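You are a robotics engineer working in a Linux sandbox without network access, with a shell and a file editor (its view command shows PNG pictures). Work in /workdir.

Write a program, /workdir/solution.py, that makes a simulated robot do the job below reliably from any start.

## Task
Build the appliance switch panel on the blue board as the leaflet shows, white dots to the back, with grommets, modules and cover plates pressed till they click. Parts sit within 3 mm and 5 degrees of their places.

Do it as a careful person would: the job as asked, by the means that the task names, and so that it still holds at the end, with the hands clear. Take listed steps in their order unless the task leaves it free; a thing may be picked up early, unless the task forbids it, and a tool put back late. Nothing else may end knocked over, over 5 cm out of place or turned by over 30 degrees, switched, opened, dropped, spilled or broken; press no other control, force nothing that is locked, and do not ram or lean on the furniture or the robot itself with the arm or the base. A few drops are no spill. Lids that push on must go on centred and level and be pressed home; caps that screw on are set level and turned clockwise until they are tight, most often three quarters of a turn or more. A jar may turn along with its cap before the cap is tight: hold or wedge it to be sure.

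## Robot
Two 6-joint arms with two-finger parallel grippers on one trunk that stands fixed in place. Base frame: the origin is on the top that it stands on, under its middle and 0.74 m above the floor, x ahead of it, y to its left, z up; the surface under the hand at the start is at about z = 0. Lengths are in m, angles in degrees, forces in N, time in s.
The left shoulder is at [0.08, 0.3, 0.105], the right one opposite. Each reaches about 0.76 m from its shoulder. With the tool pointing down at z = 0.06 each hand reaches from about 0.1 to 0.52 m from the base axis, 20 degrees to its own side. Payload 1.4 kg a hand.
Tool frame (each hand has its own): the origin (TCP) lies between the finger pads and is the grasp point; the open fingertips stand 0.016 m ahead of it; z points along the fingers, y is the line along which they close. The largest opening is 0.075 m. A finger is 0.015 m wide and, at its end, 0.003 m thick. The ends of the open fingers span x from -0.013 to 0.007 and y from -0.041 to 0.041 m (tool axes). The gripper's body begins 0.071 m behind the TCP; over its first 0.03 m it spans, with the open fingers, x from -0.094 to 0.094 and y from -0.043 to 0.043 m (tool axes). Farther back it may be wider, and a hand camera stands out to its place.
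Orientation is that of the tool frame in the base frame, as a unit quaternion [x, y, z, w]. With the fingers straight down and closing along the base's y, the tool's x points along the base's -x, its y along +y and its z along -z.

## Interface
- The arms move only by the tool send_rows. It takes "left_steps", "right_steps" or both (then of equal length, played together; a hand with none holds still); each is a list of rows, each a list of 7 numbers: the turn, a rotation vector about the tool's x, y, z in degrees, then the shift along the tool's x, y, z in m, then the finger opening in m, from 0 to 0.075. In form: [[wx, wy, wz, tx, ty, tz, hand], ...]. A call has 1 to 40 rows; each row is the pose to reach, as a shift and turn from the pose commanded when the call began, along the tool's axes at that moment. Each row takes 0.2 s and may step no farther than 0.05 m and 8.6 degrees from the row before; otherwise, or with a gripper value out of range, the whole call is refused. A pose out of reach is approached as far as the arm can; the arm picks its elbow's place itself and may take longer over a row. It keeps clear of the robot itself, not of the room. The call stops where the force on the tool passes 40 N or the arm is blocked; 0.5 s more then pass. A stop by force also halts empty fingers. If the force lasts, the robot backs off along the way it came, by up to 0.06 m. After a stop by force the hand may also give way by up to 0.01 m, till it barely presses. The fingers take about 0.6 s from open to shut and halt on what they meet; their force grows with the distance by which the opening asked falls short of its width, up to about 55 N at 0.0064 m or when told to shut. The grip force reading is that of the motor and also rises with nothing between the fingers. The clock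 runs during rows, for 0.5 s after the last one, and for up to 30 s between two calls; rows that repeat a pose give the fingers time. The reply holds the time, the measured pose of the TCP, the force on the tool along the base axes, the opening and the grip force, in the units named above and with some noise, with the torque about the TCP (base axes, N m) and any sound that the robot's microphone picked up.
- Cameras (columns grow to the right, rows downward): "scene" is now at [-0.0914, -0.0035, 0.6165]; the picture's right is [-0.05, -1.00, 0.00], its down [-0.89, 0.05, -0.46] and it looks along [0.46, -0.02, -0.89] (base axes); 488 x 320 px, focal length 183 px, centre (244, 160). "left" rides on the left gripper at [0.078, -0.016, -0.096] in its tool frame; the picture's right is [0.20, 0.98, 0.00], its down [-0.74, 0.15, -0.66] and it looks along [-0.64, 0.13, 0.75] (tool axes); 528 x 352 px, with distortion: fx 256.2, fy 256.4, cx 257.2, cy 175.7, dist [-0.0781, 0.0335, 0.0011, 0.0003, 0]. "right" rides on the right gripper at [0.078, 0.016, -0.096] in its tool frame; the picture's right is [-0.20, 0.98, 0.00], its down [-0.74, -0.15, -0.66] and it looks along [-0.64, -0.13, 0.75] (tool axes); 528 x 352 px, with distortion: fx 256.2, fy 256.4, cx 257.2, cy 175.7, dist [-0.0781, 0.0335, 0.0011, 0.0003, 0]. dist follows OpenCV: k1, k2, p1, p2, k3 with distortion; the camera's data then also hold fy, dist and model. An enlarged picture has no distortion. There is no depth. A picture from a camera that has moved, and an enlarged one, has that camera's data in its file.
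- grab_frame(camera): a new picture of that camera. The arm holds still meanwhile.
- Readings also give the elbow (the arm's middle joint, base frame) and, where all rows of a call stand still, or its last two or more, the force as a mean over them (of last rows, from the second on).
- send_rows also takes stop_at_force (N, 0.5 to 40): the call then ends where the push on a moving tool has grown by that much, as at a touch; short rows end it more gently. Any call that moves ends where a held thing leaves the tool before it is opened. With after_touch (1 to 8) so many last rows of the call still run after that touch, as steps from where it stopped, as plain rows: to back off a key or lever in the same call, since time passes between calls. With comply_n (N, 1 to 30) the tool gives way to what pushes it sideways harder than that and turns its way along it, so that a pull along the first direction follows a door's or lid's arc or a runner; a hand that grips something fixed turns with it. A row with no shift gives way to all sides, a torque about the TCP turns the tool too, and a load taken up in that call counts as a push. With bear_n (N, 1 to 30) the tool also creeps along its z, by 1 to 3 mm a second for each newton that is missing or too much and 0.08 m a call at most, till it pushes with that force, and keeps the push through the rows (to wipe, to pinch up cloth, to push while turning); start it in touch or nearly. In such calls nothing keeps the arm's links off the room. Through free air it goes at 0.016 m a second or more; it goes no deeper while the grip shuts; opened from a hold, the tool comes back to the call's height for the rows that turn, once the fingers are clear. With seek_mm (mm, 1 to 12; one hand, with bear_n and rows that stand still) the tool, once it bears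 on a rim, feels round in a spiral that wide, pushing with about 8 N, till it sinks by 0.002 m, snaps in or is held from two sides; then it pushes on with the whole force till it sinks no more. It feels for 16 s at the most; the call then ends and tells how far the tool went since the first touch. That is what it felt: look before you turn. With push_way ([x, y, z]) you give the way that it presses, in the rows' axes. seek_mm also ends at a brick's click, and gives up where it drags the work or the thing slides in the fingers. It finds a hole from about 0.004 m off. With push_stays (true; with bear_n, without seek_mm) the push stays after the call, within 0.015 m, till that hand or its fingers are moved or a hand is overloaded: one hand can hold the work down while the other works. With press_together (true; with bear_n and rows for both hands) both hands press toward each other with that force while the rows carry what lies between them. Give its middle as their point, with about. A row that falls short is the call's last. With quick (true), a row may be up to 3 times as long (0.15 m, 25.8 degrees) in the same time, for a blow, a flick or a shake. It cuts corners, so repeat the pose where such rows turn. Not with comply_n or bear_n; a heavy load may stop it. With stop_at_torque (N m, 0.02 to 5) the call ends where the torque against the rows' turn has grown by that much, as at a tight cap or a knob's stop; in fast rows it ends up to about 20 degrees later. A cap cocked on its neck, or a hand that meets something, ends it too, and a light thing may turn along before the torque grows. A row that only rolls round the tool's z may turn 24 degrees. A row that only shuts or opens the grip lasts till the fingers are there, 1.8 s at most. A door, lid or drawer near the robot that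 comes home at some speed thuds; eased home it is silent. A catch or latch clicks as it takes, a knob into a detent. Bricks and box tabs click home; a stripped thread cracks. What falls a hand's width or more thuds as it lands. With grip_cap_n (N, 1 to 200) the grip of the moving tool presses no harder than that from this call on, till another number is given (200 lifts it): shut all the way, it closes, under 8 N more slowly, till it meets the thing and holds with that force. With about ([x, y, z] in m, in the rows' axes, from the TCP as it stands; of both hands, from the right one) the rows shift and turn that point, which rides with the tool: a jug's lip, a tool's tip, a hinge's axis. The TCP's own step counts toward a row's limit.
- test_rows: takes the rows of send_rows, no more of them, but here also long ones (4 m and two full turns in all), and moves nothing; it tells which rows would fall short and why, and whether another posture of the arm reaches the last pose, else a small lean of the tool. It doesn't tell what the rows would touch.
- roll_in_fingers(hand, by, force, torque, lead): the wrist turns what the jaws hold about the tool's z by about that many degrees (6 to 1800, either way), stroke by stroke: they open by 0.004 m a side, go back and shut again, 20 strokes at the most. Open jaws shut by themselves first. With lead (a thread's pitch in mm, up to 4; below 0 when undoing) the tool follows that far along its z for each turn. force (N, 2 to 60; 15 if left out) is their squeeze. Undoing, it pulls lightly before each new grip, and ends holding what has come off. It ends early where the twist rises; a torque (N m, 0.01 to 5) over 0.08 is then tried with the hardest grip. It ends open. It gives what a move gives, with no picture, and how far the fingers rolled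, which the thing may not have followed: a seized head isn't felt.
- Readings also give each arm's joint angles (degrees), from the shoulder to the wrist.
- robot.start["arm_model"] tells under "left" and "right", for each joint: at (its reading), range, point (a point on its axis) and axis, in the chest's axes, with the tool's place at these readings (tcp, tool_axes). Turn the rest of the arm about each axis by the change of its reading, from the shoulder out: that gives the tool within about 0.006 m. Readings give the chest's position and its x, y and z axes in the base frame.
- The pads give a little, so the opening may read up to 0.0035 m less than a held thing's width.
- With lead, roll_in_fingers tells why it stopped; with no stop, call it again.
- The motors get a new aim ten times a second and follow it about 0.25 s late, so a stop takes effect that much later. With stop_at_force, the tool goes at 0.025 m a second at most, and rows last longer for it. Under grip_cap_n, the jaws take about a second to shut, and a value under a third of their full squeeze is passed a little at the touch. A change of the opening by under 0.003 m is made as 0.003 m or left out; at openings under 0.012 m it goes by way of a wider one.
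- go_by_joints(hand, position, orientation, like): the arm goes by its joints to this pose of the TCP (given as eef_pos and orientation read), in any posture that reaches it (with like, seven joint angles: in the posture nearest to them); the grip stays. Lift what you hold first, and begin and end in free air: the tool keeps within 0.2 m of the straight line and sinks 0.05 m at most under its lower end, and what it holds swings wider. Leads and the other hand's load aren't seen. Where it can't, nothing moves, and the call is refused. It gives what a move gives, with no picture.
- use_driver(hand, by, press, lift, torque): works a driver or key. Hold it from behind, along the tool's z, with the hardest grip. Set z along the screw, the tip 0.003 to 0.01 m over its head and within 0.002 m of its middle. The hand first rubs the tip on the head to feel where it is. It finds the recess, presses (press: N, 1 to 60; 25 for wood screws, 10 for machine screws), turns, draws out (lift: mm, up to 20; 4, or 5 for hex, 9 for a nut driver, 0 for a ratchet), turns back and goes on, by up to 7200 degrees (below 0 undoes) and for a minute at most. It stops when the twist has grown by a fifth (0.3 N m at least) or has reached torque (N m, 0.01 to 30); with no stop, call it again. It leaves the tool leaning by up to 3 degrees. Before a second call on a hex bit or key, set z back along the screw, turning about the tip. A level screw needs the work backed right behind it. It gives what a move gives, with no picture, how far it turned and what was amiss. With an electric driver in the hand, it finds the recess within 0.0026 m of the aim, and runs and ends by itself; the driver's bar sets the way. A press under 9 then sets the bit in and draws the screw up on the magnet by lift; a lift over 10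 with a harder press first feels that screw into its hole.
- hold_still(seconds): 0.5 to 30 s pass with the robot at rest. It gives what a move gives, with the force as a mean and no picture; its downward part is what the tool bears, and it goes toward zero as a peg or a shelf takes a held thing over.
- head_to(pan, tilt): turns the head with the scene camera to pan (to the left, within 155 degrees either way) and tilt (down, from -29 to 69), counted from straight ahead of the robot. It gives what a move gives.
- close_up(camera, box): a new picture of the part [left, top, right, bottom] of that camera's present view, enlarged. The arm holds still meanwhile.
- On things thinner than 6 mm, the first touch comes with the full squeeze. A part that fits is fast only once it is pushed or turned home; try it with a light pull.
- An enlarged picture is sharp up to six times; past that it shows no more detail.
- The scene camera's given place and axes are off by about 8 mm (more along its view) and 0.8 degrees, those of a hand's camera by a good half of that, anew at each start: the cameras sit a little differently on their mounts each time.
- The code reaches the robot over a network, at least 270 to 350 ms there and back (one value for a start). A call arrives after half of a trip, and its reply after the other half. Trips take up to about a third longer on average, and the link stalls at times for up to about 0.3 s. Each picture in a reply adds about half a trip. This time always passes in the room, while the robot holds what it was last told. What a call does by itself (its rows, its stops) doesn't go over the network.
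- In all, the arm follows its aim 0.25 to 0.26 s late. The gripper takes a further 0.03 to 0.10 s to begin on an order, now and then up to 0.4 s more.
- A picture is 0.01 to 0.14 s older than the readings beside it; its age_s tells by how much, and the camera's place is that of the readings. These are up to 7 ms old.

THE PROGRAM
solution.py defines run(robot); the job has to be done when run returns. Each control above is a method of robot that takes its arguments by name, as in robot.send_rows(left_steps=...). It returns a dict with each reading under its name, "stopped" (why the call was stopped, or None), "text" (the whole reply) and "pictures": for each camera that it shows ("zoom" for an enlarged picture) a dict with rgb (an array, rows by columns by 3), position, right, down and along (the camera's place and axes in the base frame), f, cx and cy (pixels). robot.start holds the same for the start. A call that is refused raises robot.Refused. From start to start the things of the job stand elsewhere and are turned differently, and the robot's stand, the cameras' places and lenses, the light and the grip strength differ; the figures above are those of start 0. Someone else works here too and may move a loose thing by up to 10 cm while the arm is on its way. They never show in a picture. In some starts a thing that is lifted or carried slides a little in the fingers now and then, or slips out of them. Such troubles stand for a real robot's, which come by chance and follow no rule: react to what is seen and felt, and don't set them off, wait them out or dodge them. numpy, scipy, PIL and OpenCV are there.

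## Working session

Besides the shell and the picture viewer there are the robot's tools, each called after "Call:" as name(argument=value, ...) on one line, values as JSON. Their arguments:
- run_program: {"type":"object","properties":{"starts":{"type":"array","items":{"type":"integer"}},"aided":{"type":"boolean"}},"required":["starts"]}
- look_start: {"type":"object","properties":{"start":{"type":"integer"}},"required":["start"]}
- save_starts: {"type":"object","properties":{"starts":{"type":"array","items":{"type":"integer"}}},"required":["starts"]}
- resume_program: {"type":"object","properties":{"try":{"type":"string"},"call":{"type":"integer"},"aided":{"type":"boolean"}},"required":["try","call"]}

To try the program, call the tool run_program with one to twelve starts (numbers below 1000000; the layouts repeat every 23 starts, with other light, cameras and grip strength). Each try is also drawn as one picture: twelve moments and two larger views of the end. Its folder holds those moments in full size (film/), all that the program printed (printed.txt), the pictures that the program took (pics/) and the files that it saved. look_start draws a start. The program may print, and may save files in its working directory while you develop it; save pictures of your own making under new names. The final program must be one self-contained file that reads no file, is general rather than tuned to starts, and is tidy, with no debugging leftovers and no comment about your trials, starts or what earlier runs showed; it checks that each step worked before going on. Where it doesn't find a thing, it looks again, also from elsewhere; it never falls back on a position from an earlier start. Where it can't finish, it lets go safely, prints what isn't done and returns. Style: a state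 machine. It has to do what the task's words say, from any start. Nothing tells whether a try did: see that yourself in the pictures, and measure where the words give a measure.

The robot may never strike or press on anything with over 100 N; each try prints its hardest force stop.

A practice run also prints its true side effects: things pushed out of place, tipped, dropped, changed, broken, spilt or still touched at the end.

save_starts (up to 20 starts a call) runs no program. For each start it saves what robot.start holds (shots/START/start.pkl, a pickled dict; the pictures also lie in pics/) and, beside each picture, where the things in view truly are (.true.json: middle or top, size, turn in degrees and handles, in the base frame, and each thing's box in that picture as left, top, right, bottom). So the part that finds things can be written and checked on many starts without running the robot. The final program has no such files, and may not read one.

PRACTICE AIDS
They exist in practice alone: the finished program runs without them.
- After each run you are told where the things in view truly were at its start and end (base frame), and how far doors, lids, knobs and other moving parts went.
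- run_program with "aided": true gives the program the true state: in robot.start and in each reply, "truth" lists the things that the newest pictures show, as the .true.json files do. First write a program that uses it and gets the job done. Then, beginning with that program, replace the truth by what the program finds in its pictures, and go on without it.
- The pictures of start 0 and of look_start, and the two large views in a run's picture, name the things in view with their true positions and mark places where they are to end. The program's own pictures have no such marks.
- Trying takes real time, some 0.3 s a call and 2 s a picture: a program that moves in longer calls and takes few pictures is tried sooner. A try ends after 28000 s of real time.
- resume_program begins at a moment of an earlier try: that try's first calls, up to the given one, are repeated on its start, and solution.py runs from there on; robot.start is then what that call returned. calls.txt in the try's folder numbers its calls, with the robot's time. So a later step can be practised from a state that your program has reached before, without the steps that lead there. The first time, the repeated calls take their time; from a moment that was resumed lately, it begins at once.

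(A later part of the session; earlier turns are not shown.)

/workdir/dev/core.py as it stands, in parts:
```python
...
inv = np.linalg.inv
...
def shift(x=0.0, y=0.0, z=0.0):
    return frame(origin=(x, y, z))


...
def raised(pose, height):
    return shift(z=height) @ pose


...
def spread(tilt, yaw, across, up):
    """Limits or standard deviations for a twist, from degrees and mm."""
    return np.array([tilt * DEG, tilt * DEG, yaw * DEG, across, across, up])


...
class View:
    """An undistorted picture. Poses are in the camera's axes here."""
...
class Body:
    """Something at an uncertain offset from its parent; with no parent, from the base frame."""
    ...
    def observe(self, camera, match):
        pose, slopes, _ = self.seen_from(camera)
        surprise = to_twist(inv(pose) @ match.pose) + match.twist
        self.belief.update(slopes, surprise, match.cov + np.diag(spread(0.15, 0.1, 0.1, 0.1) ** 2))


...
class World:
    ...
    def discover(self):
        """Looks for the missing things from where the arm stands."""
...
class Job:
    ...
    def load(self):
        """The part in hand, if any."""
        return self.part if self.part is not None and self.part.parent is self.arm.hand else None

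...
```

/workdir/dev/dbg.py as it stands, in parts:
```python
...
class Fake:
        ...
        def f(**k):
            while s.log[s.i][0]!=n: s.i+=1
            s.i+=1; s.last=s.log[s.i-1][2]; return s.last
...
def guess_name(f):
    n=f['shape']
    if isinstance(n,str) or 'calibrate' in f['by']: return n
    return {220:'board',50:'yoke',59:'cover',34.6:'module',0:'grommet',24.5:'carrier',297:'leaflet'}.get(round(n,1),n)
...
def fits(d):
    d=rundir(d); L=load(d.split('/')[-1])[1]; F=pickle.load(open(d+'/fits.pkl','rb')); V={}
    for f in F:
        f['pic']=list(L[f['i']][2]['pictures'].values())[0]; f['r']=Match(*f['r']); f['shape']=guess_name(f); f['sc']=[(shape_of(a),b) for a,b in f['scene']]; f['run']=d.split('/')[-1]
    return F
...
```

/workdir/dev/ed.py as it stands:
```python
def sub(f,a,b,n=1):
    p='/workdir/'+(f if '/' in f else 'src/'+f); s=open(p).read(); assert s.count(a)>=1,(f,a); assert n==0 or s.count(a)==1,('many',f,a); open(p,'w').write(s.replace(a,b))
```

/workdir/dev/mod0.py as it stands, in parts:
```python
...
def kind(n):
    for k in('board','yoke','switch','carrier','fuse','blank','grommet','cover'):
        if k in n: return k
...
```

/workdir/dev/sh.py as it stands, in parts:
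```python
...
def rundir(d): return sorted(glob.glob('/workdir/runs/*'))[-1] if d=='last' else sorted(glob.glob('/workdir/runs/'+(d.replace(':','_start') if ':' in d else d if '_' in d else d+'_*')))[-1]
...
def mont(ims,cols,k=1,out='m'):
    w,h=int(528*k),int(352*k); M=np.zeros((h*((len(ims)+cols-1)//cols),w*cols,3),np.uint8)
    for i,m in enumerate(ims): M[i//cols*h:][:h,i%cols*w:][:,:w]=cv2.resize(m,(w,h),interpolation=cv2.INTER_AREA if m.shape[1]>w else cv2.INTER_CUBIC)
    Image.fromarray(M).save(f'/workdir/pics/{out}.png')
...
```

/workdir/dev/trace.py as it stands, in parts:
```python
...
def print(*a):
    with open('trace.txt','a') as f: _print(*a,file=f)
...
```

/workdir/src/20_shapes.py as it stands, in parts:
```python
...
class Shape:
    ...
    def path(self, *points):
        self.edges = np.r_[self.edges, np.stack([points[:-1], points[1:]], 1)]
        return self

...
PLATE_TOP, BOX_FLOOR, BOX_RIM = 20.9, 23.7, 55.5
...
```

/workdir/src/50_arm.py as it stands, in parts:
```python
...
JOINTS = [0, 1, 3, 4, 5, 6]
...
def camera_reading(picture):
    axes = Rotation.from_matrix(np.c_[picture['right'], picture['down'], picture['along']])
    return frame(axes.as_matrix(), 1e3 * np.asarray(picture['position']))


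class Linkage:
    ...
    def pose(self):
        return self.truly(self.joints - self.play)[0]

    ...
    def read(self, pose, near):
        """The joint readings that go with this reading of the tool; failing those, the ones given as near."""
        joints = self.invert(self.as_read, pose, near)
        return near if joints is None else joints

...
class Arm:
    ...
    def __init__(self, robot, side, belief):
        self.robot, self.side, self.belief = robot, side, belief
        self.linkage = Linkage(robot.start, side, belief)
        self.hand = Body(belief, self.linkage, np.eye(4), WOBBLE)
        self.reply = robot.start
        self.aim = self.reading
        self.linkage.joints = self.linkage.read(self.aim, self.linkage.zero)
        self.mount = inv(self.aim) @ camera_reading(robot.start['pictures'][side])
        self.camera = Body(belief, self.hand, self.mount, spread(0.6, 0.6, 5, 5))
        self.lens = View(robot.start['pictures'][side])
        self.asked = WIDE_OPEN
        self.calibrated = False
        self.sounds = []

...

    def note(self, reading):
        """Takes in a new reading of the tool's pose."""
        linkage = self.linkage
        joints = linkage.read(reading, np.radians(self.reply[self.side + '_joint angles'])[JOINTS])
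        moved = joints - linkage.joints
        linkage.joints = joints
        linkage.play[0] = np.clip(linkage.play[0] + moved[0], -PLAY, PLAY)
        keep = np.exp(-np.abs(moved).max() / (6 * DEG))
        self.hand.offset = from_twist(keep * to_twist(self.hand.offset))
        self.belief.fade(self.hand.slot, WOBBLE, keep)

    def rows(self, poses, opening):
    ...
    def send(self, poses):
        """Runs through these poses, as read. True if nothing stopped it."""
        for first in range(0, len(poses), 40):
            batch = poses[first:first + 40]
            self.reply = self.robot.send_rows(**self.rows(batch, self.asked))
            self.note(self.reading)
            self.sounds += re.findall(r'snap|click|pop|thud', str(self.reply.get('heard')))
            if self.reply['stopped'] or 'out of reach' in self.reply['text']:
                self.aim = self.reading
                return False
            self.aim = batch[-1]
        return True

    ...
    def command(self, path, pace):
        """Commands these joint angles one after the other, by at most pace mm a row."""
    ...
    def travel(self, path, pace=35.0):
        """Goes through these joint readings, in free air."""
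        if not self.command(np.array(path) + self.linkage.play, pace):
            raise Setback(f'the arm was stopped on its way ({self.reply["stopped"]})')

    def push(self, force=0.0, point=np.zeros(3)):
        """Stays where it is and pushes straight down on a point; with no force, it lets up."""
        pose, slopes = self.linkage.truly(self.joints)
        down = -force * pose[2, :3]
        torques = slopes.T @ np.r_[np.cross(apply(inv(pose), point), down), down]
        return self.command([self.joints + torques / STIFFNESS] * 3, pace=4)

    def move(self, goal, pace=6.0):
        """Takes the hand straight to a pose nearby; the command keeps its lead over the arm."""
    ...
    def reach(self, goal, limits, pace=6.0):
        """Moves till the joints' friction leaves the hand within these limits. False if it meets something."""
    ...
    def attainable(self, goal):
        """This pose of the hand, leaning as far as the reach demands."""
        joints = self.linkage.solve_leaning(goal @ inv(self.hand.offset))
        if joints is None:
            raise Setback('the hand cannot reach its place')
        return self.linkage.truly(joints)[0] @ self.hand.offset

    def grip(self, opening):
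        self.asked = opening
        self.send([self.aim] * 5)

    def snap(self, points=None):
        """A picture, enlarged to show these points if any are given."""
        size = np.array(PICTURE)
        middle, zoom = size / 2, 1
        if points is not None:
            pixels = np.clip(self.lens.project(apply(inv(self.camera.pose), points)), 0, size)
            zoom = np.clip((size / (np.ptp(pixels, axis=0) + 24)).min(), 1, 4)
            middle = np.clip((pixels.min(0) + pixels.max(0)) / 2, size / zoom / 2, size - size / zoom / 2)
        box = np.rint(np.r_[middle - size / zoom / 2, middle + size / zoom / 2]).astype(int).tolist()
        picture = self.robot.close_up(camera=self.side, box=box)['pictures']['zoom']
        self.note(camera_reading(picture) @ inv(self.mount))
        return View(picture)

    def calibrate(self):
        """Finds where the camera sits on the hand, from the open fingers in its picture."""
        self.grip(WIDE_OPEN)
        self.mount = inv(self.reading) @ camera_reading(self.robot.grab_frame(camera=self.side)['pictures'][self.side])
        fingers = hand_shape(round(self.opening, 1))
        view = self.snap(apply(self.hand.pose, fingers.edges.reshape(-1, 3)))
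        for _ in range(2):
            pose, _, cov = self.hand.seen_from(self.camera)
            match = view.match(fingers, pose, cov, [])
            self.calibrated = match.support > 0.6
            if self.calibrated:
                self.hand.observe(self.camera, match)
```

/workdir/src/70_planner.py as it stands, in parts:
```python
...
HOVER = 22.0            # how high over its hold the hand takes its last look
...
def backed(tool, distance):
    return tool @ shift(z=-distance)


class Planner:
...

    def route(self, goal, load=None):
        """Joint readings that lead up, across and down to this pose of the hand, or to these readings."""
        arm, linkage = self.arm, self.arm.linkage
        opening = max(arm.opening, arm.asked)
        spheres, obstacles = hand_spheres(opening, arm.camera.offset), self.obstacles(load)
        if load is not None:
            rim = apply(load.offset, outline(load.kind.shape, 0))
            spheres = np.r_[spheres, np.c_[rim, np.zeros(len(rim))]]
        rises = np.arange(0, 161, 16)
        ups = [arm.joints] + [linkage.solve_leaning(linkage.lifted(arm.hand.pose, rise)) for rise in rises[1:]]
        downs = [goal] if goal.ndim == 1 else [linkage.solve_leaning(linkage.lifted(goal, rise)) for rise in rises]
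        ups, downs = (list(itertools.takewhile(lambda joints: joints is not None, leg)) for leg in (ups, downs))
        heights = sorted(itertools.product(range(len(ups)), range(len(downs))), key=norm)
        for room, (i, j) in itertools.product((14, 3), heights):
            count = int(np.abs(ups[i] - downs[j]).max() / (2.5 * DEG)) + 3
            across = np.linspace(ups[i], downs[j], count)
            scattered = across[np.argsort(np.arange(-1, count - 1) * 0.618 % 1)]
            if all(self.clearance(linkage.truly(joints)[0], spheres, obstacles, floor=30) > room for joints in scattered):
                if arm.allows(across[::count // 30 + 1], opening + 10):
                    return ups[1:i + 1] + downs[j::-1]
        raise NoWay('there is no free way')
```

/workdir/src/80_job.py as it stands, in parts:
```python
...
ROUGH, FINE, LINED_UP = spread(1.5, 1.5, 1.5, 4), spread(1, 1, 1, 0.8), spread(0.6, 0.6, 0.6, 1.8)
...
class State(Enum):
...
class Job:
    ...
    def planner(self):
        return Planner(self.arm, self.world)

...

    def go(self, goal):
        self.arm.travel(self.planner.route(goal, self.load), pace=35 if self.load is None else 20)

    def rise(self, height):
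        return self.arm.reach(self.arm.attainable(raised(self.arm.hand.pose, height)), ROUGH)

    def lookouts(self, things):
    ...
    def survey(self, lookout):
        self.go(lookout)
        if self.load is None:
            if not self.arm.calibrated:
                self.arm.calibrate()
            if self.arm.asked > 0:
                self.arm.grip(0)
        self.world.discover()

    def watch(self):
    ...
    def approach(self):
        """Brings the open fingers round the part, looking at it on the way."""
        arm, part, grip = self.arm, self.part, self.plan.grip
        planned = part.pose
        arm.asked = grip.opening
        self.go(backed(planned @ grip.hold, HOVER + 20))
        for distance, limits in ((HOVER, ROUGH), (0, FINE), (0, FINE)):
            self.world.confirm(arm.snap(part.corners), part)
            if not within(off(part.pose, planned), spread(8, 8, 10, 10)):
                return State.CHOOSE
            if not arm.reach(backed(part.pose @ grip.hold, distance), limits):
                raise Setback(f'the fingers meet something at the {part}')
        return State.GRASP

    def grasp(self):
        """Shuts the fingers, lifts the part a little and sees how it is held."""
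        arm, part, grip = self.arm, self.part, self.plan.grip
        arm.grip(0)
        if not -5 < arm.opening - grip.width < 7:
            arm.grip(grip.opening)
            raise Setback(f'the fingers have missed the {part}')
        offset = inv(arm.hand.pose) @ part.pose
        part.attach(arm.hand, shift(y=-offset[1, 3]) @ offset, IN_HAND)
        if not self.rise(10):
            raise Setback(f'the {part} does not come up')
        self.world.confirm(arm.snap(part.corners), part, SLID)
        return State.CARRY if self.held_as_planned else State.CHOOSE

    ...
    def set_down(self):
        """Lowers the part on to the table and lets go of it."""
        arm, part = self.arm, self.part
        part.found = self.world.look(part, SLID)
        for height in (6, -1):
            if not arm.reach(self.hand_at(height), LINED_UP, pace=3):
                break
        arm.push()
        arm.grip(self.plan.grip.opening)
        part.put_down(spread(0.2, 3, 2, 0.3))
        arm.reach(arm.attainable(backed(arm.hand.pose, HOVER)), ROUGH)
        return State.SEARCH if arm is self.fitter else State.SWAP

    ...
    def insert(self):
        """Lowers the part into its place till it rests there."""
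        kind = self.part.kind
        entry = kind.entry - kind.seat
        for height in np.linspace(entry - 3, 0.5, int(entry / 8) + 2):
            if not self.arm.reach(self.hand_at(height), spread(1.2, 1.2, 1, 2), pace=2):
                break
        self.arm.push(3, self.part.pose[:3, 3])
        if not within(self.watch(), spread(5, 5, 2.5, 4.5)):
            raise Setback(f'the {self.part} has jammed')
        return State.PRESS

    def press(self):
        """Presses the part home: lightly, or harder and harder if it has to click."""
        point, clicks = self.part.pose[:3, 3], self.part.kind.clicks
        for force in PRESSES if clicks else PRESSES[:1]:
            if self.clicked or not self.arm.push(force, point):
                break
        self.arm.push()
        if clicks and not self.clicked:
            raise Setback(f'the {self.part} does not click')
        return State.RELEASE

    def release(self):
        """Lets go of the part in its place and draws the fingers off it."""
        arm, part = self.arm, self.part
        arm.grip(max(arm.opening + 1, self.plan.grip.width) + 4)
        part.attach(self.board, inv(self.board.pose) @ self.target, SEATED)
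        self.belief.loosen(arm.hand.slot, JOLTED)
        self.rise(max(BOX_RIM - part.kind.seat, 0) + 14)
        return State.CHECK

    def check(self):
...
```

```bash
cd /workdir && ls . dev && cat dev/ed.py dev/build.py dev/rec.py dev/trace.py dev/opt.py dev/rp.py
```

```text
.:
dev
mont.py
pics
runs
shots
solution.py
src
src_v1
src_v2
src_v3
start0

dev:
D4.pkl
__pycache__
ba.py
ba2.py
ba3.py
brief.py
build.py
cal1.py
cal4.pkl
cal5.py
cal5_011_start1.pkl
cal5_011_start13.pkl
cal5_011_start4.pkl
cal6.py
core.py
db.py
db2.py
db3.py
dbg.py
e1.py
e2.py
e3.py
e4.py
ed.py
ev.py
fing.py
fr1.py
kin0.py
lay.py
leaf.py
leaf2.py
lg.py
mod0.py
mot0.py
mot1.py
opt.py
ov.py
pw.py
rec.py
rp.py
selfD.pkl
selfan.py
selfan2.py
selfmap.py
sh.py
show.py
stiff.py
sup.py
t1.py
t10.py
t11.py
t12.py
t13.py
t14.py
t15.py
t2.py
t3.py
t4.py
t5.py
t6.py
t7.py
t8.py
t9.py
trace.py
truth.py
vis0.py
def sub(f,a,b,n=1):
    p='/workdir/'+(f if '/' in f else 'src/'+f); s=open(p).read(); assert s.count(a)>=1,(f,a); assert n==0 or s.count(a)==1,('many',f,a); open(p,'w').write(s.replace(a,b))
"""build.py [extra dev files...]: concatenates src/*.py (+ extras) into solution.py; always writes dev/core.py"""
import sys,glob
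core='\n\n'.join(open(f).read() for f in sorted(glob.glob('/workdir/src/*.py')))
open('/workdir/dev/core.py','w').write(core)
open('/workdir/solution.py','w').write(core+''.join('\n\n'+open('/workdir/dev/'+f).read() for f in sys.argv[1:]))
import pickle as _pk, time as _time, sys as _sys, io as _io, zlib as _zl, base64 as _b64
np.set_printoptions(precision=2,suppress=True,linewidth=200)
_U=np.r_[[1/DEG]*3,[1]*3]
_FITS=[]; _REC=[]
def _name(shape):
    for k in KINDS+(STAND,):
        if k.shape is shape: return k.name
    for k in KINDS:
        if len(shape.corners)>=len(k.shape.corners) and np.allclose(shape.corners[:len(k.shape.corners)],k.shape.corners) and np.allclose(shape.edges[:len(k.shape.edges)],k.shape.edges): return k.name
    return float(2*abs(shape.corners[0,1]))
_vi,_vm=View.__init__,View.match
def _init(s,p):
    _vi(s,p); s.index=len(_REC[0].log)-1 if _REC else -1
def _match(s,shape,pose,cov,scene):
    r=_vm(s,shape,pose,cov,scene); f=_sys._getframe(1)
    _FITS.append(dict(i=s.index,by=f.f_code.co_name+'<'+f.f_back.f_code.co_name,shape=_name(shape),pose=pose,cov=cov,scene=[(_name(a),b) for a,b in scene],r=tuple(r)))
    return r
View.__init__,View.match=_init,_match
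def _slim(r): return {**r,'pictures':{c:{a:b for a,b in p.items() if a!='rgb'} for c,p in (r.get('pictures') or {}).items()}}
class Rec:
    """records every call"""
    def __init__(s,robot): s._r=robot; s.start=robot.start; s.log=[]; s.Refused=robot.Refused; s.tag=''; _REC[:]=[s]; _FITS.clear(); s.chk={}
    def __getattr__(s,n):
        def f(**k):
            r=getattr(s._r,n)(**k); s.log.append((n,k,_slim(r),s.tag))
            ex=[x for x in r.get('text','').split('\n') if x and not x.startswith(('left_','right_','chest','head','clock','left joints','right joints','stops so far'))]
            if ex and n not in('close_up','grab_frame','test_rows'): print('   >>',len(s.log)-1,' | '.join(ex)[:300])
            return r
        return f
    def save(s): _pk.dump((s.start,s.log),open('log.pkl','wb')); _pk.dump(_FITS,open('fits.pkl','wb')); _pk.dump(s.chk,open('chk.pkl','wb'))
def _dump(J):
    """the job's state, with classes, kinds and the robot by name"""
    G=globals(); names={id(v):k for k,v in G.items() if isinstance(v,(Kind,type,Shape)) and not k.startswith('_') and (not isinstance(v,type) or v.__module__==Job.__module__)}
    class P(_pk.Pickler):
        def persistent_id(s,o):
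            if o is J.robot: return 'robot'
            if isinstance(o,View): return ('view',o.focal,tuple(o.centre),tuple(o.size))
            return names.get(id(o))
    b=_io.BytesIO(); keep=[a.reply for a in(J.fitter,J.helper)]
    for a in(J.fitter,J.helper): a.reply={k:v for k,v in a.reply.items() if k not in('pictures','truth','arm_model')}
    P(b).dump({k:v for k,v in J.__dict__.items() if not callable(v) or k=='robot'})
    J.fitter.reply,J.helper.reply=keep
    return _zl.compress(b.getvalue(),1)
def _load(data,robot):
    class Un(_pk.Unpickler):
        def persistent_load(s,p):
            if p=='robot': return robot
            if isinstance(p,tuple):
                v=View.__new__(View); v.focal,v.centre,v.size=p[1],np.array(p[2]),np.array(p[3]); return v
            return globals()[p]
    J=Job.__new__(Job); J.__dict__.update(Un(_io.BytesIO(_zl.decompress(data))).load()); return J
def kind_of(n):
    for k,w in((BOARD,'mounting board'),(YOKE,'grid yoke'),(SWITCH,'switch module'),(CARRIER,'fuse carrier'),(FUSE,'fuse module'),(BLANK,'blank module'),(GROMMET,'cable grommet'),(COVER,'brass cover')):
        if w in n: return k
_STOP=globals().get('_STOP',17); _RESUME=globals().get('_RESUME')
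def _trace(J,robot):
    for st in State:
        n=st.name.lower()
        if hasattr(J,n):
            def w(f=getattr(J,n),n=n):
                robot.tag=n
                if n=='choose' and len(J.fitted)>=_STOP: return State.FINISH
                if n in('choose','recover','search'): robot.chk[len(robot.log),n]=_dump(J)
                x=''
                if n=='approach': g=J.plan.grip; x='%s at %s side %d lean %d%s%s'%(J.part,J.part.pose[:3,3].round(),heading(g.hold),np.degrees(np.arccos(-g.hold[2,2])),'' if J.plan.on_board else ' RELAY','' if J.arm is J.fitter else ' LEFT')
                if n=='carry': x='open %.1f in hand %s'%(J.arm.opening,off(J.present_grip.hold,J.plan.grip.hold)*_U)
                if n=='release': x='F %s'%[round(max(l[2].get('right_contact_force',[0,0,0])[2] for l in robot.log[-3:]))]
                print('[%d t%.0f] %s %s'%(len(robot.log),J.arm.reply['clock'],n,x))
                r=f()
                if n=='search': print('   missing',[str(t) for t in J.world.missing()])
                return r
            setattr(J,n,w)
    def watch(f=J.watch):
        e=f(); s=[x['r'][3] for x in _FITS if x['i']==len(robot.log)-1][::2]
        print('     %d'%(len(robot.log)-1),e*_U,'F',np.array(J.arm.reply['right_contact_force']),np.array(s)); return e
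    J.watch=watch
_print=print
def print(*a):
    with open('trace.txt','a') as f: _print(*a,file=f)
def run(robot):
    robot=Rec(robot)
    try:
        if _RESUME: J=_load(_b64.b85decode(_RESUME[1]),robot); state=State[_RESUME[0].upper()]
        else: J=Job(robot); state=State.PREPARE
        _trace(J,robot); J.run(state); _print('fitted',len(J.fitted),'calls',len(robot.log))
    finally: robot.save()
_STOP=17
"""replays logged replies into a checkpointed job"""
from dbg import *
from t12 import mock
class Replay:
    def __init__(s,run,i):
        s.J=job(run,i); mock(s.J); s.st,s.L=load(rundir(run).split('/')[-1]); s.i=i
    def to(s,j):
        a=s.J.arm
        while s.i<=j:
            n,k,r,t=s.L[s.i]; s.i+=1
            if n=='send_rows': a.reply=r; a.note(a.reading)
            if n=='close_up': p=r['pictures']['zoom']; a.note(camera_reading(p)@inv(a.mount)); v=p
        v=View(v); a.snap=lambda *x:v
        return v
    def pics(s,b): return [(i,s.L[i][3]) for i in range(s.i,b) if s.L[i][0]=='close_up']
if __name__=='__main__':
  ims=[]
  for run,a,b in(('025:13',696,780),('025:1',718,770),('025:1',630,672)):
    R=Replay(run,a); J=R.J; J.choose(); W=J.world; print(run,J.part)
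    for i,tag in R.pics(b):
        v=R.to(i); t0=time.time()
        if tag=='approach': W.confirm(v,J.part)
        elif tag=='grasp':
            J.part.attach(J.arm.hand,inv(J.plan.grip.hold),SLID); W.confirm(v,J.part,SLID)
        elif tag in('align','insert'):
            m=W.fit(v,J.board); e=J.watch(); C=J.board.seen_from(J.part)[2]
            print(i,tag,e*U,'sup %.2f share %.2f'%(m.support,m.share),np.sqrt(np.diag(C))*U,'%.2fs'%(time.time()-t0))
            if i in(735,777,741,767): ims.append(draw(v,[(W.built(J.board),J.board.seen_from(J.arm.camera)[0])],W.scene(J.board)))
  mont(ims,2,1.2)
```

```bash
cd /workdir && cp -r src src_v4 && cat dev/dbg.py dev/t12.py dev/ev.py dev/ov.py dev/lay.py && cd dev && export OMP_NUM_THREADS=1 && python3 -c "
from dbg import *
st,L=load(rundir('026:5').split('/')[-1])
for n,k,r,t in L[20:40]:
    print(n,t,list(r.keys())[:30] if n=='close_up' else '')
"
```

```text
import sys,pickle,time; sys.path.insert(0,'/workdir/dev')
from core import *
from sh import load,mont,rundir
np.set_printoptions(precision=2,suppress=True,linewidth=200)
U=np.r_[[1/DEG]*3,[1]*3]
def draw(view,items,scene=(),k=2,im=None):
    if im is None: im=cv2.resize((255*(view.rgb/255.)**.7).astype(np.uint8),None,fx=k,fy=k,interpolation=cv2.INTER_CUBIC)
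    for sh,T in items:
        P,_,_=view.samples(sh,T,[s for s in scene if s[1] is not T])
        for x,y in np.round((view.project(P)+.5)*k-.5).astype(int): im[y,x]=(255,0,255); im[y,x+1]=(0,255,0); im[y+1,x]=(255,0,255); im[y+1,x+1]=(0,255,0)
    return im
class Fake:
    def __init__(s,run): s.start,s.log=load(run); s.i=0
    def __getattr__(s,n):
        def f(**k):
            while s.log[s.i][0]!=n: s.i+=1
            s.i+=1; s.last=s.log[s.i-1][2]; return s.last
        return f
import glob
KN={k.name:k for k in KINDS+(STAND,)}
def shape_of(n): return KN[n].shape if isinstance(n,str) else hand_shape(round(n,1))
def guess_name(f):
    n=f['shape']
    if isinstance(n,str) or 'calibrate' in f['by']: return n
    return {220:'board',50:'yoke',59:'cover',34.6:'module',0:'grommet',24.5:'carrier',297:'leaflet'}.get(round(n,1),n)
KN['module']=FUSE
def fits(d):
    d=rundir(d); L=load(d.split('/')[-1])[1]; F=pickle.load(open(d+'/fits.pkl','rb')); V={}
    for f in F:
        f['pic']=list(L[f['i']][2]['pictures'].values())[0]; f['r']=Match(*f['r']); f['shape']=guess_name(f); f['sc']=[(shape_of(a),b) for a,b in f['scene']]; f['run']=d.split('/')[-1]
    return F
def job(run,i=None):
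    """the job's state at the last checkpoint up to call i"""
    import core
    G=core.__dict__
    if '_load' not in G: exec(open('/workdir/dev/rec.py').read().replace('View.__init__,View.match=_init,_match',''),G)
    C=pickle.load(open(rundir(run)+'/chk.pkl','rb')); key=[k for k in C if i is None or k[0]<=i][-1]
    class R: Refused=KeyError
    return G['_load'](C[key],R())
from lay import *
def mock(J):
    class R:
        Refused=KeyError
        def test_rows(s,**k): return dict(text='')
    J.robot=J.fitter.robot=J.helper.robot=R()
if __name__=='__main__':
    J=job('025:0',200); W=J.world; mock(J)
    for t in W.things: print(t,np.r_[t.pose[:3,3],heading(t.pose)].round(),t.found,t.parent is None)
    st,L=load('025_start0')
    for i in range(44,82,4): print(i,L[i][0],L[i][2]['text'][:260])
    st,L=load('025_start6')
    for i in range(52,136,8): print(i,L[i][0],len(L[i][1].get('right_steps',[])),L[i][2]['text'][:260])
"""ev.py run [starts]: only the unusual lines"""
import sys,subprocess,glob,re
ss=sys.argv[2:] or sorted((d.split('start')[1] for d in glob.glob(f'/workdir/runs/{sys.argv[1]}_*')),key=int)
for s in ss:
    print('==',s); n=0
    for l in subprocess.run(['python3','brief.py',f'{sys.argv[1]}:{s}'],capture_output=True,text=True).stdout.split('\n'):
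        if '<' in l or 'RELAY' in l and 'cover' not in l or 'LEFT' in l:
            l=re.sub(r'c\(o\d+ x0.0 z0.0 r0\)|\d+:rec |\d+:sea ?|\(right hand\)|>> |in row \d+ ','',l); l=re.sub(r'<(\w+): the arm was stopped on its way \(.*?\)>',r'<\1 stop>',l).replace('the held thing left the tool','LEFT-TOOL')
            n+=1
            if n<8: print(re.sub(r' +',' ',l)[:420])
"""ov.py run cols scale idx... : overlays the last fit of each shape on these pictures"""
from dbg import *
F=fits(sys.argv[1]); ims=[]
for a in sys.argv[4:]:
    i,_,nm=a.partition('/'); G=[f for f in F if f['i']==int(i) and(not nm or f['shape']==nm)]; v=View(G[0]['pic']); im=None
    for f in {(f['shape'],tuple((f['pose'][:3,3]/12).round())):f for f in G}.values():
        im=draw(v,[(shape_of(f['shape']),f['r'].pose)],f['sc'],im=im); print(i,f['by'],f['shape'],'sup %.2f share %.2f'%(f['r'].support,f['r'].share),to_twist(inv(f['pose'])@f['r'].pose)*U)
    cv2.putText(im,i,(4,40),0,1.4,(255,0,255),3); ims.append(im)
mont(ims,int(sys.argv[2]),float(sys.argv[3]))
from dbg import *
import json
from truth import kind_of
STANDS={13:(528,-262)}
def layout(n):
    st=pickle.load(open(f'/workdir/shots/{n}/start.pkl','rb')); th={}
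    for f in glob.glob(f'/workdir/shots/{n}/pics/*.true.json'):
        for t in json.load(open(f))['things']:
            k=kind_of(t['name'])
            if k: th[t['name'],tuple(t['centre'][:2])]=(k,t['name'].split()[0],shift(t['centre'][0]*1e3,t['centre'][1]*1e3)@turn(z=t['yaw']))
    class R:
        start=st
        def test_rows(**k): return dict(text='')
    J=Job(R); W=J.world
    for k,c,T in th.values():
        t=[t for t in W.missing(k) if t.colour==c or len(k.colours)==1][0]; t.attach(None,T,np.zeros(6)); t.seen=t.found=True
    W.stand.attach(None,shift(*STANDS.get(n,(W.board.pose[0,3]+225,W.board.pose[1,3]-20)))@turn(z=-90),np.zeros(6)); W.stand.seen=W.stand.found=True
    return J
def descr(G):
    return 's%d l%d a%d'%(round(heading(G))%360,round(np.arctan2(-G[:3,2]@np.r_[G[:2,0]/norm(G[:2,0]),0],-G[2,2])/DEG),round(apply(G,TIPS)[0]))
if __name__=='__main__':
  for n in map(int,sys.argv[1:]):
    J=layout(n); W=J.world; out=[]; t0=time.time()
    for s in LEAFLET:
        C=[t for t in W.things if t not in J.fitted and t.kind is s.kind and t.colour==s.colour]; o=s.kind.name[:2]+':'; J.tries=0; J.part=C[0]
        if not any(t.found for t in C): C[0].attach(W.board,seat_of(s),np.zeros(6)); C[0].seen=C[0].found=True; J.fitted.append(C[0]); continue
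        for _ in range(4):
            try: st=J.choose()
            except Setback as e: o+='NONE%s'%[np.r_[t.pose[:2,3],heading(t.pose)].round() for t in C if t.found]; J.part=[t for t in C if t.found][0]; break
            p=J.plan
            if p.on_board: o+=descr(p.grip.hold); break
            o+='%s(%s %dmm %d°) '%('L' if st is State.SWAP else 'R',descr(p.grip.hold),*apart(J.part.pose,p.goal)); J.part.attach(None,p.goal,np.zeros(6))
        out.append(o); J.part.attach(W.board,seat_of(s),np.zeros(6)); J.fitted.append(J.part)
    print(n,'%.0fs'%(time.time()-t0),' | '.join(x for x in out if not x.endswith(':s0 l0 a0')).replace(' a0','').replace('s0 ',''),flush=True)
close_up search ['stopped', 'text', '0.95 times; it has an f, cx and cy of its own', 'pictures']
close_up search ['stopped', 'text', '2.22 times; it has an f, cx and cy of its own', 'pictures']
close_up search ['stopped', 'text', '2.06 times; it has an f, cx and cy of its own', 'pictures']
close_up search ['stopped', 'text', '2.14 times; it has an f, cx and cy of its own', 'pictures']
close_up search ['stopped', 'text', '2.21 times; it has an f, cx and cy of its own', 'pictures']
close_up search ['stopped', 'text', '3.75 times; it has an f, cx and cy of its own', 'pictures']
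test_rows search 
send_rows search 
close_up search ['stopped', 'text', '0.95 times; it has an f, cx and cy of its own', 'pictures']
close_up search ['stopped', 'text', '3.74 times; it has an f, cx and cy of its own', 'pictures']
close_up search ['stopped', 'text', '3.74 times; it has an f, cx and cy of its own', 'pictures']
test_rows search 
send_rows search 
close_up search ['stopped', 'text', '0.95 times; it has an f, cx and cy of its own', 'pictures']
close_up search ['stopped', 'text', '3.88 times; it has an f, cx and cy of its own', 'pictures']
close_up search ['stopped', 'text', '3.80 times; it has an f, cx and cy of its own', 'pictures']
close_up search ['stopped', 'text', '3.85 times; it has an f, cx and cy of its own', 'pictures']
close_up search ['stopped', 'text', '3.80 times; it has an f, cx and cy of its own', 'pictures']
close_up search ['stopped', 'text', '3.94 times; it has an f, cx and cy of its own', 'pictures']
test_rows search 
```

```bash
cd /workdir/dev && export OMP_NUM_THREADS=1 && cat > t16.py <<'E'
from dbg import *
from collections import defaultdict
S=defaultdict(list)
for s in (0,2,3,4,5,6,7,8,9,10,11,13):
    d=rundir(f'{sys.argv[1]}:{s}'); 
    F=pickle.load(open(d+'/fits.pkl','rb')); L=pickle.load(open(d+'/log.pkl','rb'))[1]
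    T=[f for f in F if f['by']=='fit<track']
    for a,b in zip(T[::2],T[1::2]):
        S[guess_name(a),L[a['i']][3]].append((max(a['r'][3],b['r'][3]),s,a['i']))
for k in sorted(S,key=str):
    v=sorted(S[k]); print(k,len(v),'med %.2f'%v[len(v)//2][0],' '.join('%.2f(%d:%d)'%x for x in v[:6] if x[0]<.72))
E
python3 t16.py 026; ls ../runs | tail -15; du -sh ../runs; df -h /workdir | tail -1
```

```text
('board', 'align') 778 med 0.81 0.57(3:764) 0.57(4:246) 0.57(3:762) 0.57(4:183) 0.58(3:810) 0.58(3:760)
('board', 'check') 46 med 0.79 0.59(4:160) 0.62(4:199) 0.63(3:279) 0.68(6:231) 0.69(3:243) 0.71(8:180)
('board', 'insert') 195 med 0.82 0.61(3:769) 0.61(4:194) 0.62(2:659) 0.62(13:701) 0.64(0:1103) 0.64(3:815)
('board', 'search') 3 med 0.42 0.04(6:675) 0.42(6:733) 0.44(6:799)
('carrier', 'align') 109 med 0.88 
('carrier', 'approach') 86 med 0.88 0.20(6:648) 0.36(6:649)
('carrier', 'check') 24 med 0.88 
('carrier', 'grasp') 28 med 0.89 
('carrier', 'insert') 27 med 0.89 
('carrier', 'search') 8 med 0.62 0.18(6:655) 0.33(6:680) 0.37(6:706) 0.52(6:772) 0.62(6:767) 0.62(8:38)
('carrier', 'set_down') 4 med 0.91 
('cover', 'align') 106 med 0.86 0.70(3:760) 0.71(3:762)
('cover', 'approach') 71 med 0.86 0.31(13:748) 0.33(13:747) 0.46(2:709) 0.47(2:708)
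('cover', 'grasp') 24 med 0.85 0.44(13:732) 0.46(2:685) 0.46(2:686) 0.47(13:731)
('cover', 'insert') 25 med 0.87 
('cover', 'set_down') 7 med 0.84 0.52(2:695) 0.53(13:736)
('grommet', 'align') 101 med 0.85 
('grommet', 'approach') 78 med 0.86 0.18(2:60) 0.20(2:59)
('grommet', 'grasp') 25 med 0.81 
('grommet', 'insert') 24 med 0.87 
('grommet', 'set_down') 1 med 0.79 
('module', 'align') 484 med 0.83 0.68(0:558) 0.69(3:434) 0.69(3:348) 0.70(3:396) 0.71(0:457) 0.71(4:479)
('module', 'approach') 246 med 0.85 
('module', 'check') 24 med 0.89 
('module', 'grasp') 82 med 0.85 
('module', 'insert') 124 med 0.83 0.70(4:264) 0.71(4:231) 0.71(4:312) 0.72(0:430)
('module', 'search') 4 med 0.75 0.71(3:48) 0.71(2:69)
('module', 'set_down') 4 med 0.89 
('yoke', 'align') 462 med 0.89 0.53(4:150) 0.55(4:148) 0.57(4:147) 0.58(8:318) 0.59(8:314) 0.59(4:417)
('yoke', 'approach') 72 med 0.78 0.51(4:135) 0.51(4:140) 0.52(8:153) 0.52(4:137) 0.55(8:143) 0.56(8:145)
('yoke', 'check') 22 med 0.80 0.54(4:160) 0.63(8:180)
('yoke', 'grasp') 24 med 0.77 0.51(4:144) 0.53(8:159) 0.68(3:227) 0.69(3:259) 0.71(3:206)
('yoke', 'insert') 119 med 0.88 0.53(4:155) 0.57(8:324) 0.61(8:175) 0.64(4:496) 0.66(4:412) 0.67(4:475)
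('yoke', 'search') 5 med 0.68 0.53(4:32) 0.57(4:19) 0.68(3:29)
('yoke', 'set_down') 1 med 0.81 
025_start3
025_start5
025_start6
026_start0
026_start10
026_start11
026_start13
026_start2
026_start3
026_start4
026_start5
026_start6
026_start7
026_start8
026_start9
2.4G	../runs
/dev/vda        252G  4.0G   78G   5% /
```

```bash
cd /workdir/dev && export OMP_NUM_THREADS=1 && cat > /tmp/e1.py <<'E'
import sys; sys.path.insert(0,'/workdir/dev')
from ed import sub
# 1
sub('50_arm.py','''        picture = self.robot.close_up(camera=self.side, box=box)['pictures']['zoom']
        self.note(camera_reading(picture) @ inv(self.mount))
        return View(picture)
''','''        return View(self.robot.close_up(camera=self.side, box=box)['pictures']['zoom'])
''')
sub('50_arm.py','''        self.mount = inv(self.reading) @ camera_reading(self.robot.grab_frame(camera=self.side)['pictures'][self.side])
''','')
sub('50_arm.py','''        self.mount = inv(self.aim) @ camera_reading(robot.start['pictures'][side])
        self.camera = Body(belief, self.hand, self.mount, spread(0.6, 0.6, 5, 5))
        self.lens = View(robot.start['pictures'][side])
''','''        picture = robot.start['pictures'][side]
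        self.camera = Body(belief, self.hand, inv(self.aim) @ camera_reading(picture), spread(0.6, 0.6, 5, 5))
        self.lens = View(picture)
''')
sub('50_arm.py','''    def note(self, reading):
        """Takes in a new reading of the tool's pose."""
        linkage = self.linkage
        joints = linkage.read(reading, np.radians(self.reply[self.side + '_joint angles'])[JOINTS])
''','''    def note(self, reply):
        """Takes in the reply to a move."""
        self.reply, linkage = reply, self.linkage
        self.sounds += re.findall(r'snap|click|pop', str(reply.get('heard')))
        joints = linkage.read(self.reading, np.radians(reply[self.side + '_joint angles'])[JOINTS])
''')
sub('50_arm.py','''            self.reply = self.robot.send_rows(**self.rows(batch, self.asked))
            self.note(self.reading)
            self.sounds += re.findall(r'snap|click|pop|thud', str(self.reply.get('heard')))
''','''            self.note(self.robot.send_rows(**self.rows(batch, self.asked)))
''')
# 3
sub('50_arm.py','''        self.asked = opening
        self.send([self.aim] * 5)
''','''        self.asked = opening
        if not self.send([self.aim] * 5):
            self.send([self.aim] * 5)
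''')
sub('50_arm.py','''        if not self.command(np.array(path) + self.linkage.play, pace):''','''        if path and not self.command(np.array(path) + self.linkage.play, pace):''')
sub('70_planner.py','''    def route(self, goal, load=None):
        """Joint readings that lead up, across and down to this pose of the hand, or to these readings."""
        arm, linkage = self.arm, self.arm.linkage
        opening = max(arm.opening, arm.asked)
''','''    def route(self, goal, opening, load):
        """The joint readings that lead up, and those that lead across and down to this pose of the hand or these readings."""
        arm, linkage = self.arm, self.arm.linkage
        opening = max(arm.opening, opening)
''')
sub('70_planner.py','return ups[1:i + 1] + downs[j::-1]','return ups[1:i + 1], downs[j::-1]')
sub('80_job.py','''    def go(self, goal):
        self.arm.travel(self.planner.route(goal, self.load), pace=35 if self.load is None else 20)
''','''    def go(self, goal, opening=0.0):
        """Takes the hand up, across and down; the fingers go to this opening once they are up."""
        arm, pace = self.arm, 35 if self.load is None else 20
        up, onward = self.planner.route(goal, opening, self.load)
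        arm.travel(up, pace)
        arm.asked = opening
        arm.travel(onward, pace)
''')
sub('80_job.py','''        self.go(lookout)
        if self.load is None:
            if not self.arm.calibrated:
                self.arm.calibrate()
            if self.arm.asked > 0:
                self.arm.grip(0)
        self.world.discover()
''','''        self.go(lookout)
        if self.load is None and not self.arm.calibrated:
            self.arm.calibrate()
        self.world.discover()
''')
sub('50_arm.py','''            if self.calibrated:
                self.hand.observe(self.camera, match)
''','''            if self.calibrated:
                self.hand.observe(self.camera, match)
        self.grip(0)
''')
sub('80_job.py','''        arm.asked = grip.opening
        self.go(backed(planned @ grip.hold, HOVER + 20))
''','''        self.go(backed(planned @ grip.hold, HOVER + 20), grip.opening)
''')
sub('80_job.py','''        self.rise(max(BOX_RIM - part.kind.seat, 0) + 14)
        return State.CHECK
''','''        self.withdraw(raised(arm.hand.pose, max(BOX_RIM - part.kind.seat, 0) + 14))
        return State.CHECK
''')
sub('80_job.py','''    def rise(self, height):
        return self.arm.reach(self.arm.attainable(raised(self.arm.hand.pose, height)), ROUGH)
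''','''    def withdraw(self, goal):
        """Draws the hand off to this pose. False if it is held back each time."""
        goal = self.arm.attainable(goal)
        return any(self.arm.reach(goal, ROUGH) for _ in range(3))
''')
sub('80_job.py','''        arm.reach(arm.attainable(backed(arm.hand.pose, HOVER)), ROUGH)
''','''        self.withdraw(backed(arm.hand.pose, HOVER))
''')
sub('80_job.py','''        if not self.rise(10):
''','''        if not arm.reach(arm.attainable(raised(arm.hand.pose, 10)), ROUGH):
''')
# 8
sub('80_job.py','shift(y=-offset[1, 3]) @ offset','shift(y=inv(grip.hold)[1, 3] - offset[1, 3]) @ offset')
# 4
sub('80_job.py','''        self.arm.push()
        if clicks and''','''        self.arm.push(4, point)
        if clicks and''')
sub('80_job.py','spread(1.2, 1.2, 1, 2), pace=2','spread(1.2, 1.2, 0.7, 2), pace=2')
E
python3 /tmp/e1.py; python3 - <<'E'
import sys; sys.path.insert(0,'/workdir/dev')
from dbg import *
import re,collections
C=collections.Counter()
for s in (0,2,3,4,5,6,7,8,9,10,11,13):
    L=pickle.load(open(rundir(f'026:{s}')+'/log.pkl','rb'))[1]
    for i,(n,k,r,t) in enumerate(L):
        if n=='send_rows' and (r.get('heard') or r['stopped']): C[t,re.sub(r'[\d.]+','#',str(r.get('heard')))[:80],re.sub(r'[\d.]+','#',str(r['stopped']))[:70]]+=1
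for k,v in sorted(C.items()): print(v,k)
E
```

```text
1 ('approach', 'None', 'stopped in row # (right hand): the arm was blocked (arm near the robot')
2 ('carry', 'None', 'stopped in row # (right hand): the held thing left the tool; the comma')
1 ('grasp', 'None', 'stopped in row # (right hand): the force on the tool passed its limit ')
1 ('press', 'None', 'stopped in row # (right hand): the arm was blocked; the commanded pose')
1 ('press', 'None', 'stopped in row # (right hand): the force on the tool passed its limit ')
1 ('press', 'pop', 'None')
116 ('press', 'snap', 'None')
4 ('release', 'None', 'stopped in row # (right hand): the held thing left the tool; the comma')
1 ('search', 'None', 'stopped in row # (right hand): the held thing left the tool; the comma')
1 ('search', 'thud', 'stopped in row # (right hand): the held thing left the tool; the comma')
```

```bash
cd /workdir/dev && export OMP_NUM_THREADS=1 && cat sh.py && python3 - <<'E'
import sys; sys.path.insert(0,'/workdir/dev')
from dbg import *
st,L=load('025_start17')
ims=[]
for i in (644,648,670):
    print(i,L[i][0],L[i][1]); p=L[i][2]['pictures']['zoom']; ims.append(p['rgb'])
mont(ims,2,1.5)
E
```

```text
"""sh.py run cols scale [tags or indices or a:b] -> pics/m.png"""
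import sys,pickle,glob,numpy as np,cv2
from PIL import Image
def rundir(d): return sorted(glob.glob('/workdir/runs/*'))[-1] if d=='last' else sorted(glob.glob('/workdir/runs/'+(d.replace(':','_start') if ':' in d else d if '_' in d else d+'_*')))[-1]
class Lazy(dict):
    def __missing__(s,k):
        assert k=='rgb'; return np.array(Image.open(s['file']))[...,:3]
def load(d):
    d=rundir(d); st,L=pickle.load(open(d+'/log.pkl','rb')); Z=[r for n,k,r,t in L if n=='close_up']
    fs=sorted(glob.glob(d+'/pics/*zoom.png'),key=lambda f:int(f.split('/')[-1].split('_')[0]))
    for r,f in zip(Z[::-1],fs[::-1]): r['pictures']['zoom']=Lazy(r['pictures']['zoom'],file=f)
    return st,L
def mont(ims,cols,k=1,out='m'):
    w,h=int(528*k),int(352*k); M=np.zeros((h*((len(ims)+cols-1)//cols),w*cols,3),np.uint8)
    for i,m in enumerate(ims): M[i//cols*h:][:h,i%cols*w:][:,:w]=cv2.resize(m,(w,h),interpolation=cv2.INTER_AREA if m.shape[1]>w else cv2.INTER_CUBIC)
    Image.fromarray(M).save(f'/workdir/pics/{out}.png')
if __name__=='__main__':
    st,L=load(sys.argv[1]); sel=sys.argv[4:]; ims=[]
    for i,(n,k,r,tag) in enumerate(L):
        if n=='close_up' and(tag in sel or str(i) in sel or any(':' in s and int(s.split(':')[0])<=i<int(s.split(':')[1]) for s in sel)):
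            m=r['pictures']['zoom']['rgb'].copy(); cv2.putText(m,str(i),(4,22),0,.7,(255,0,255),2); ims.append(m)
    mont(ims,int(sys.argv[2]),float(sys.argv[3])); print(len(ims))
644 close_up {'camera': 'right', 'box': [0, 0, 528, 352]}
648 close_up {'camera': 'right', 'box': [0, 0, 528, 352]}
670 close_up {'camera': 'right', 'box': [0, 0, 528, 352]}
```

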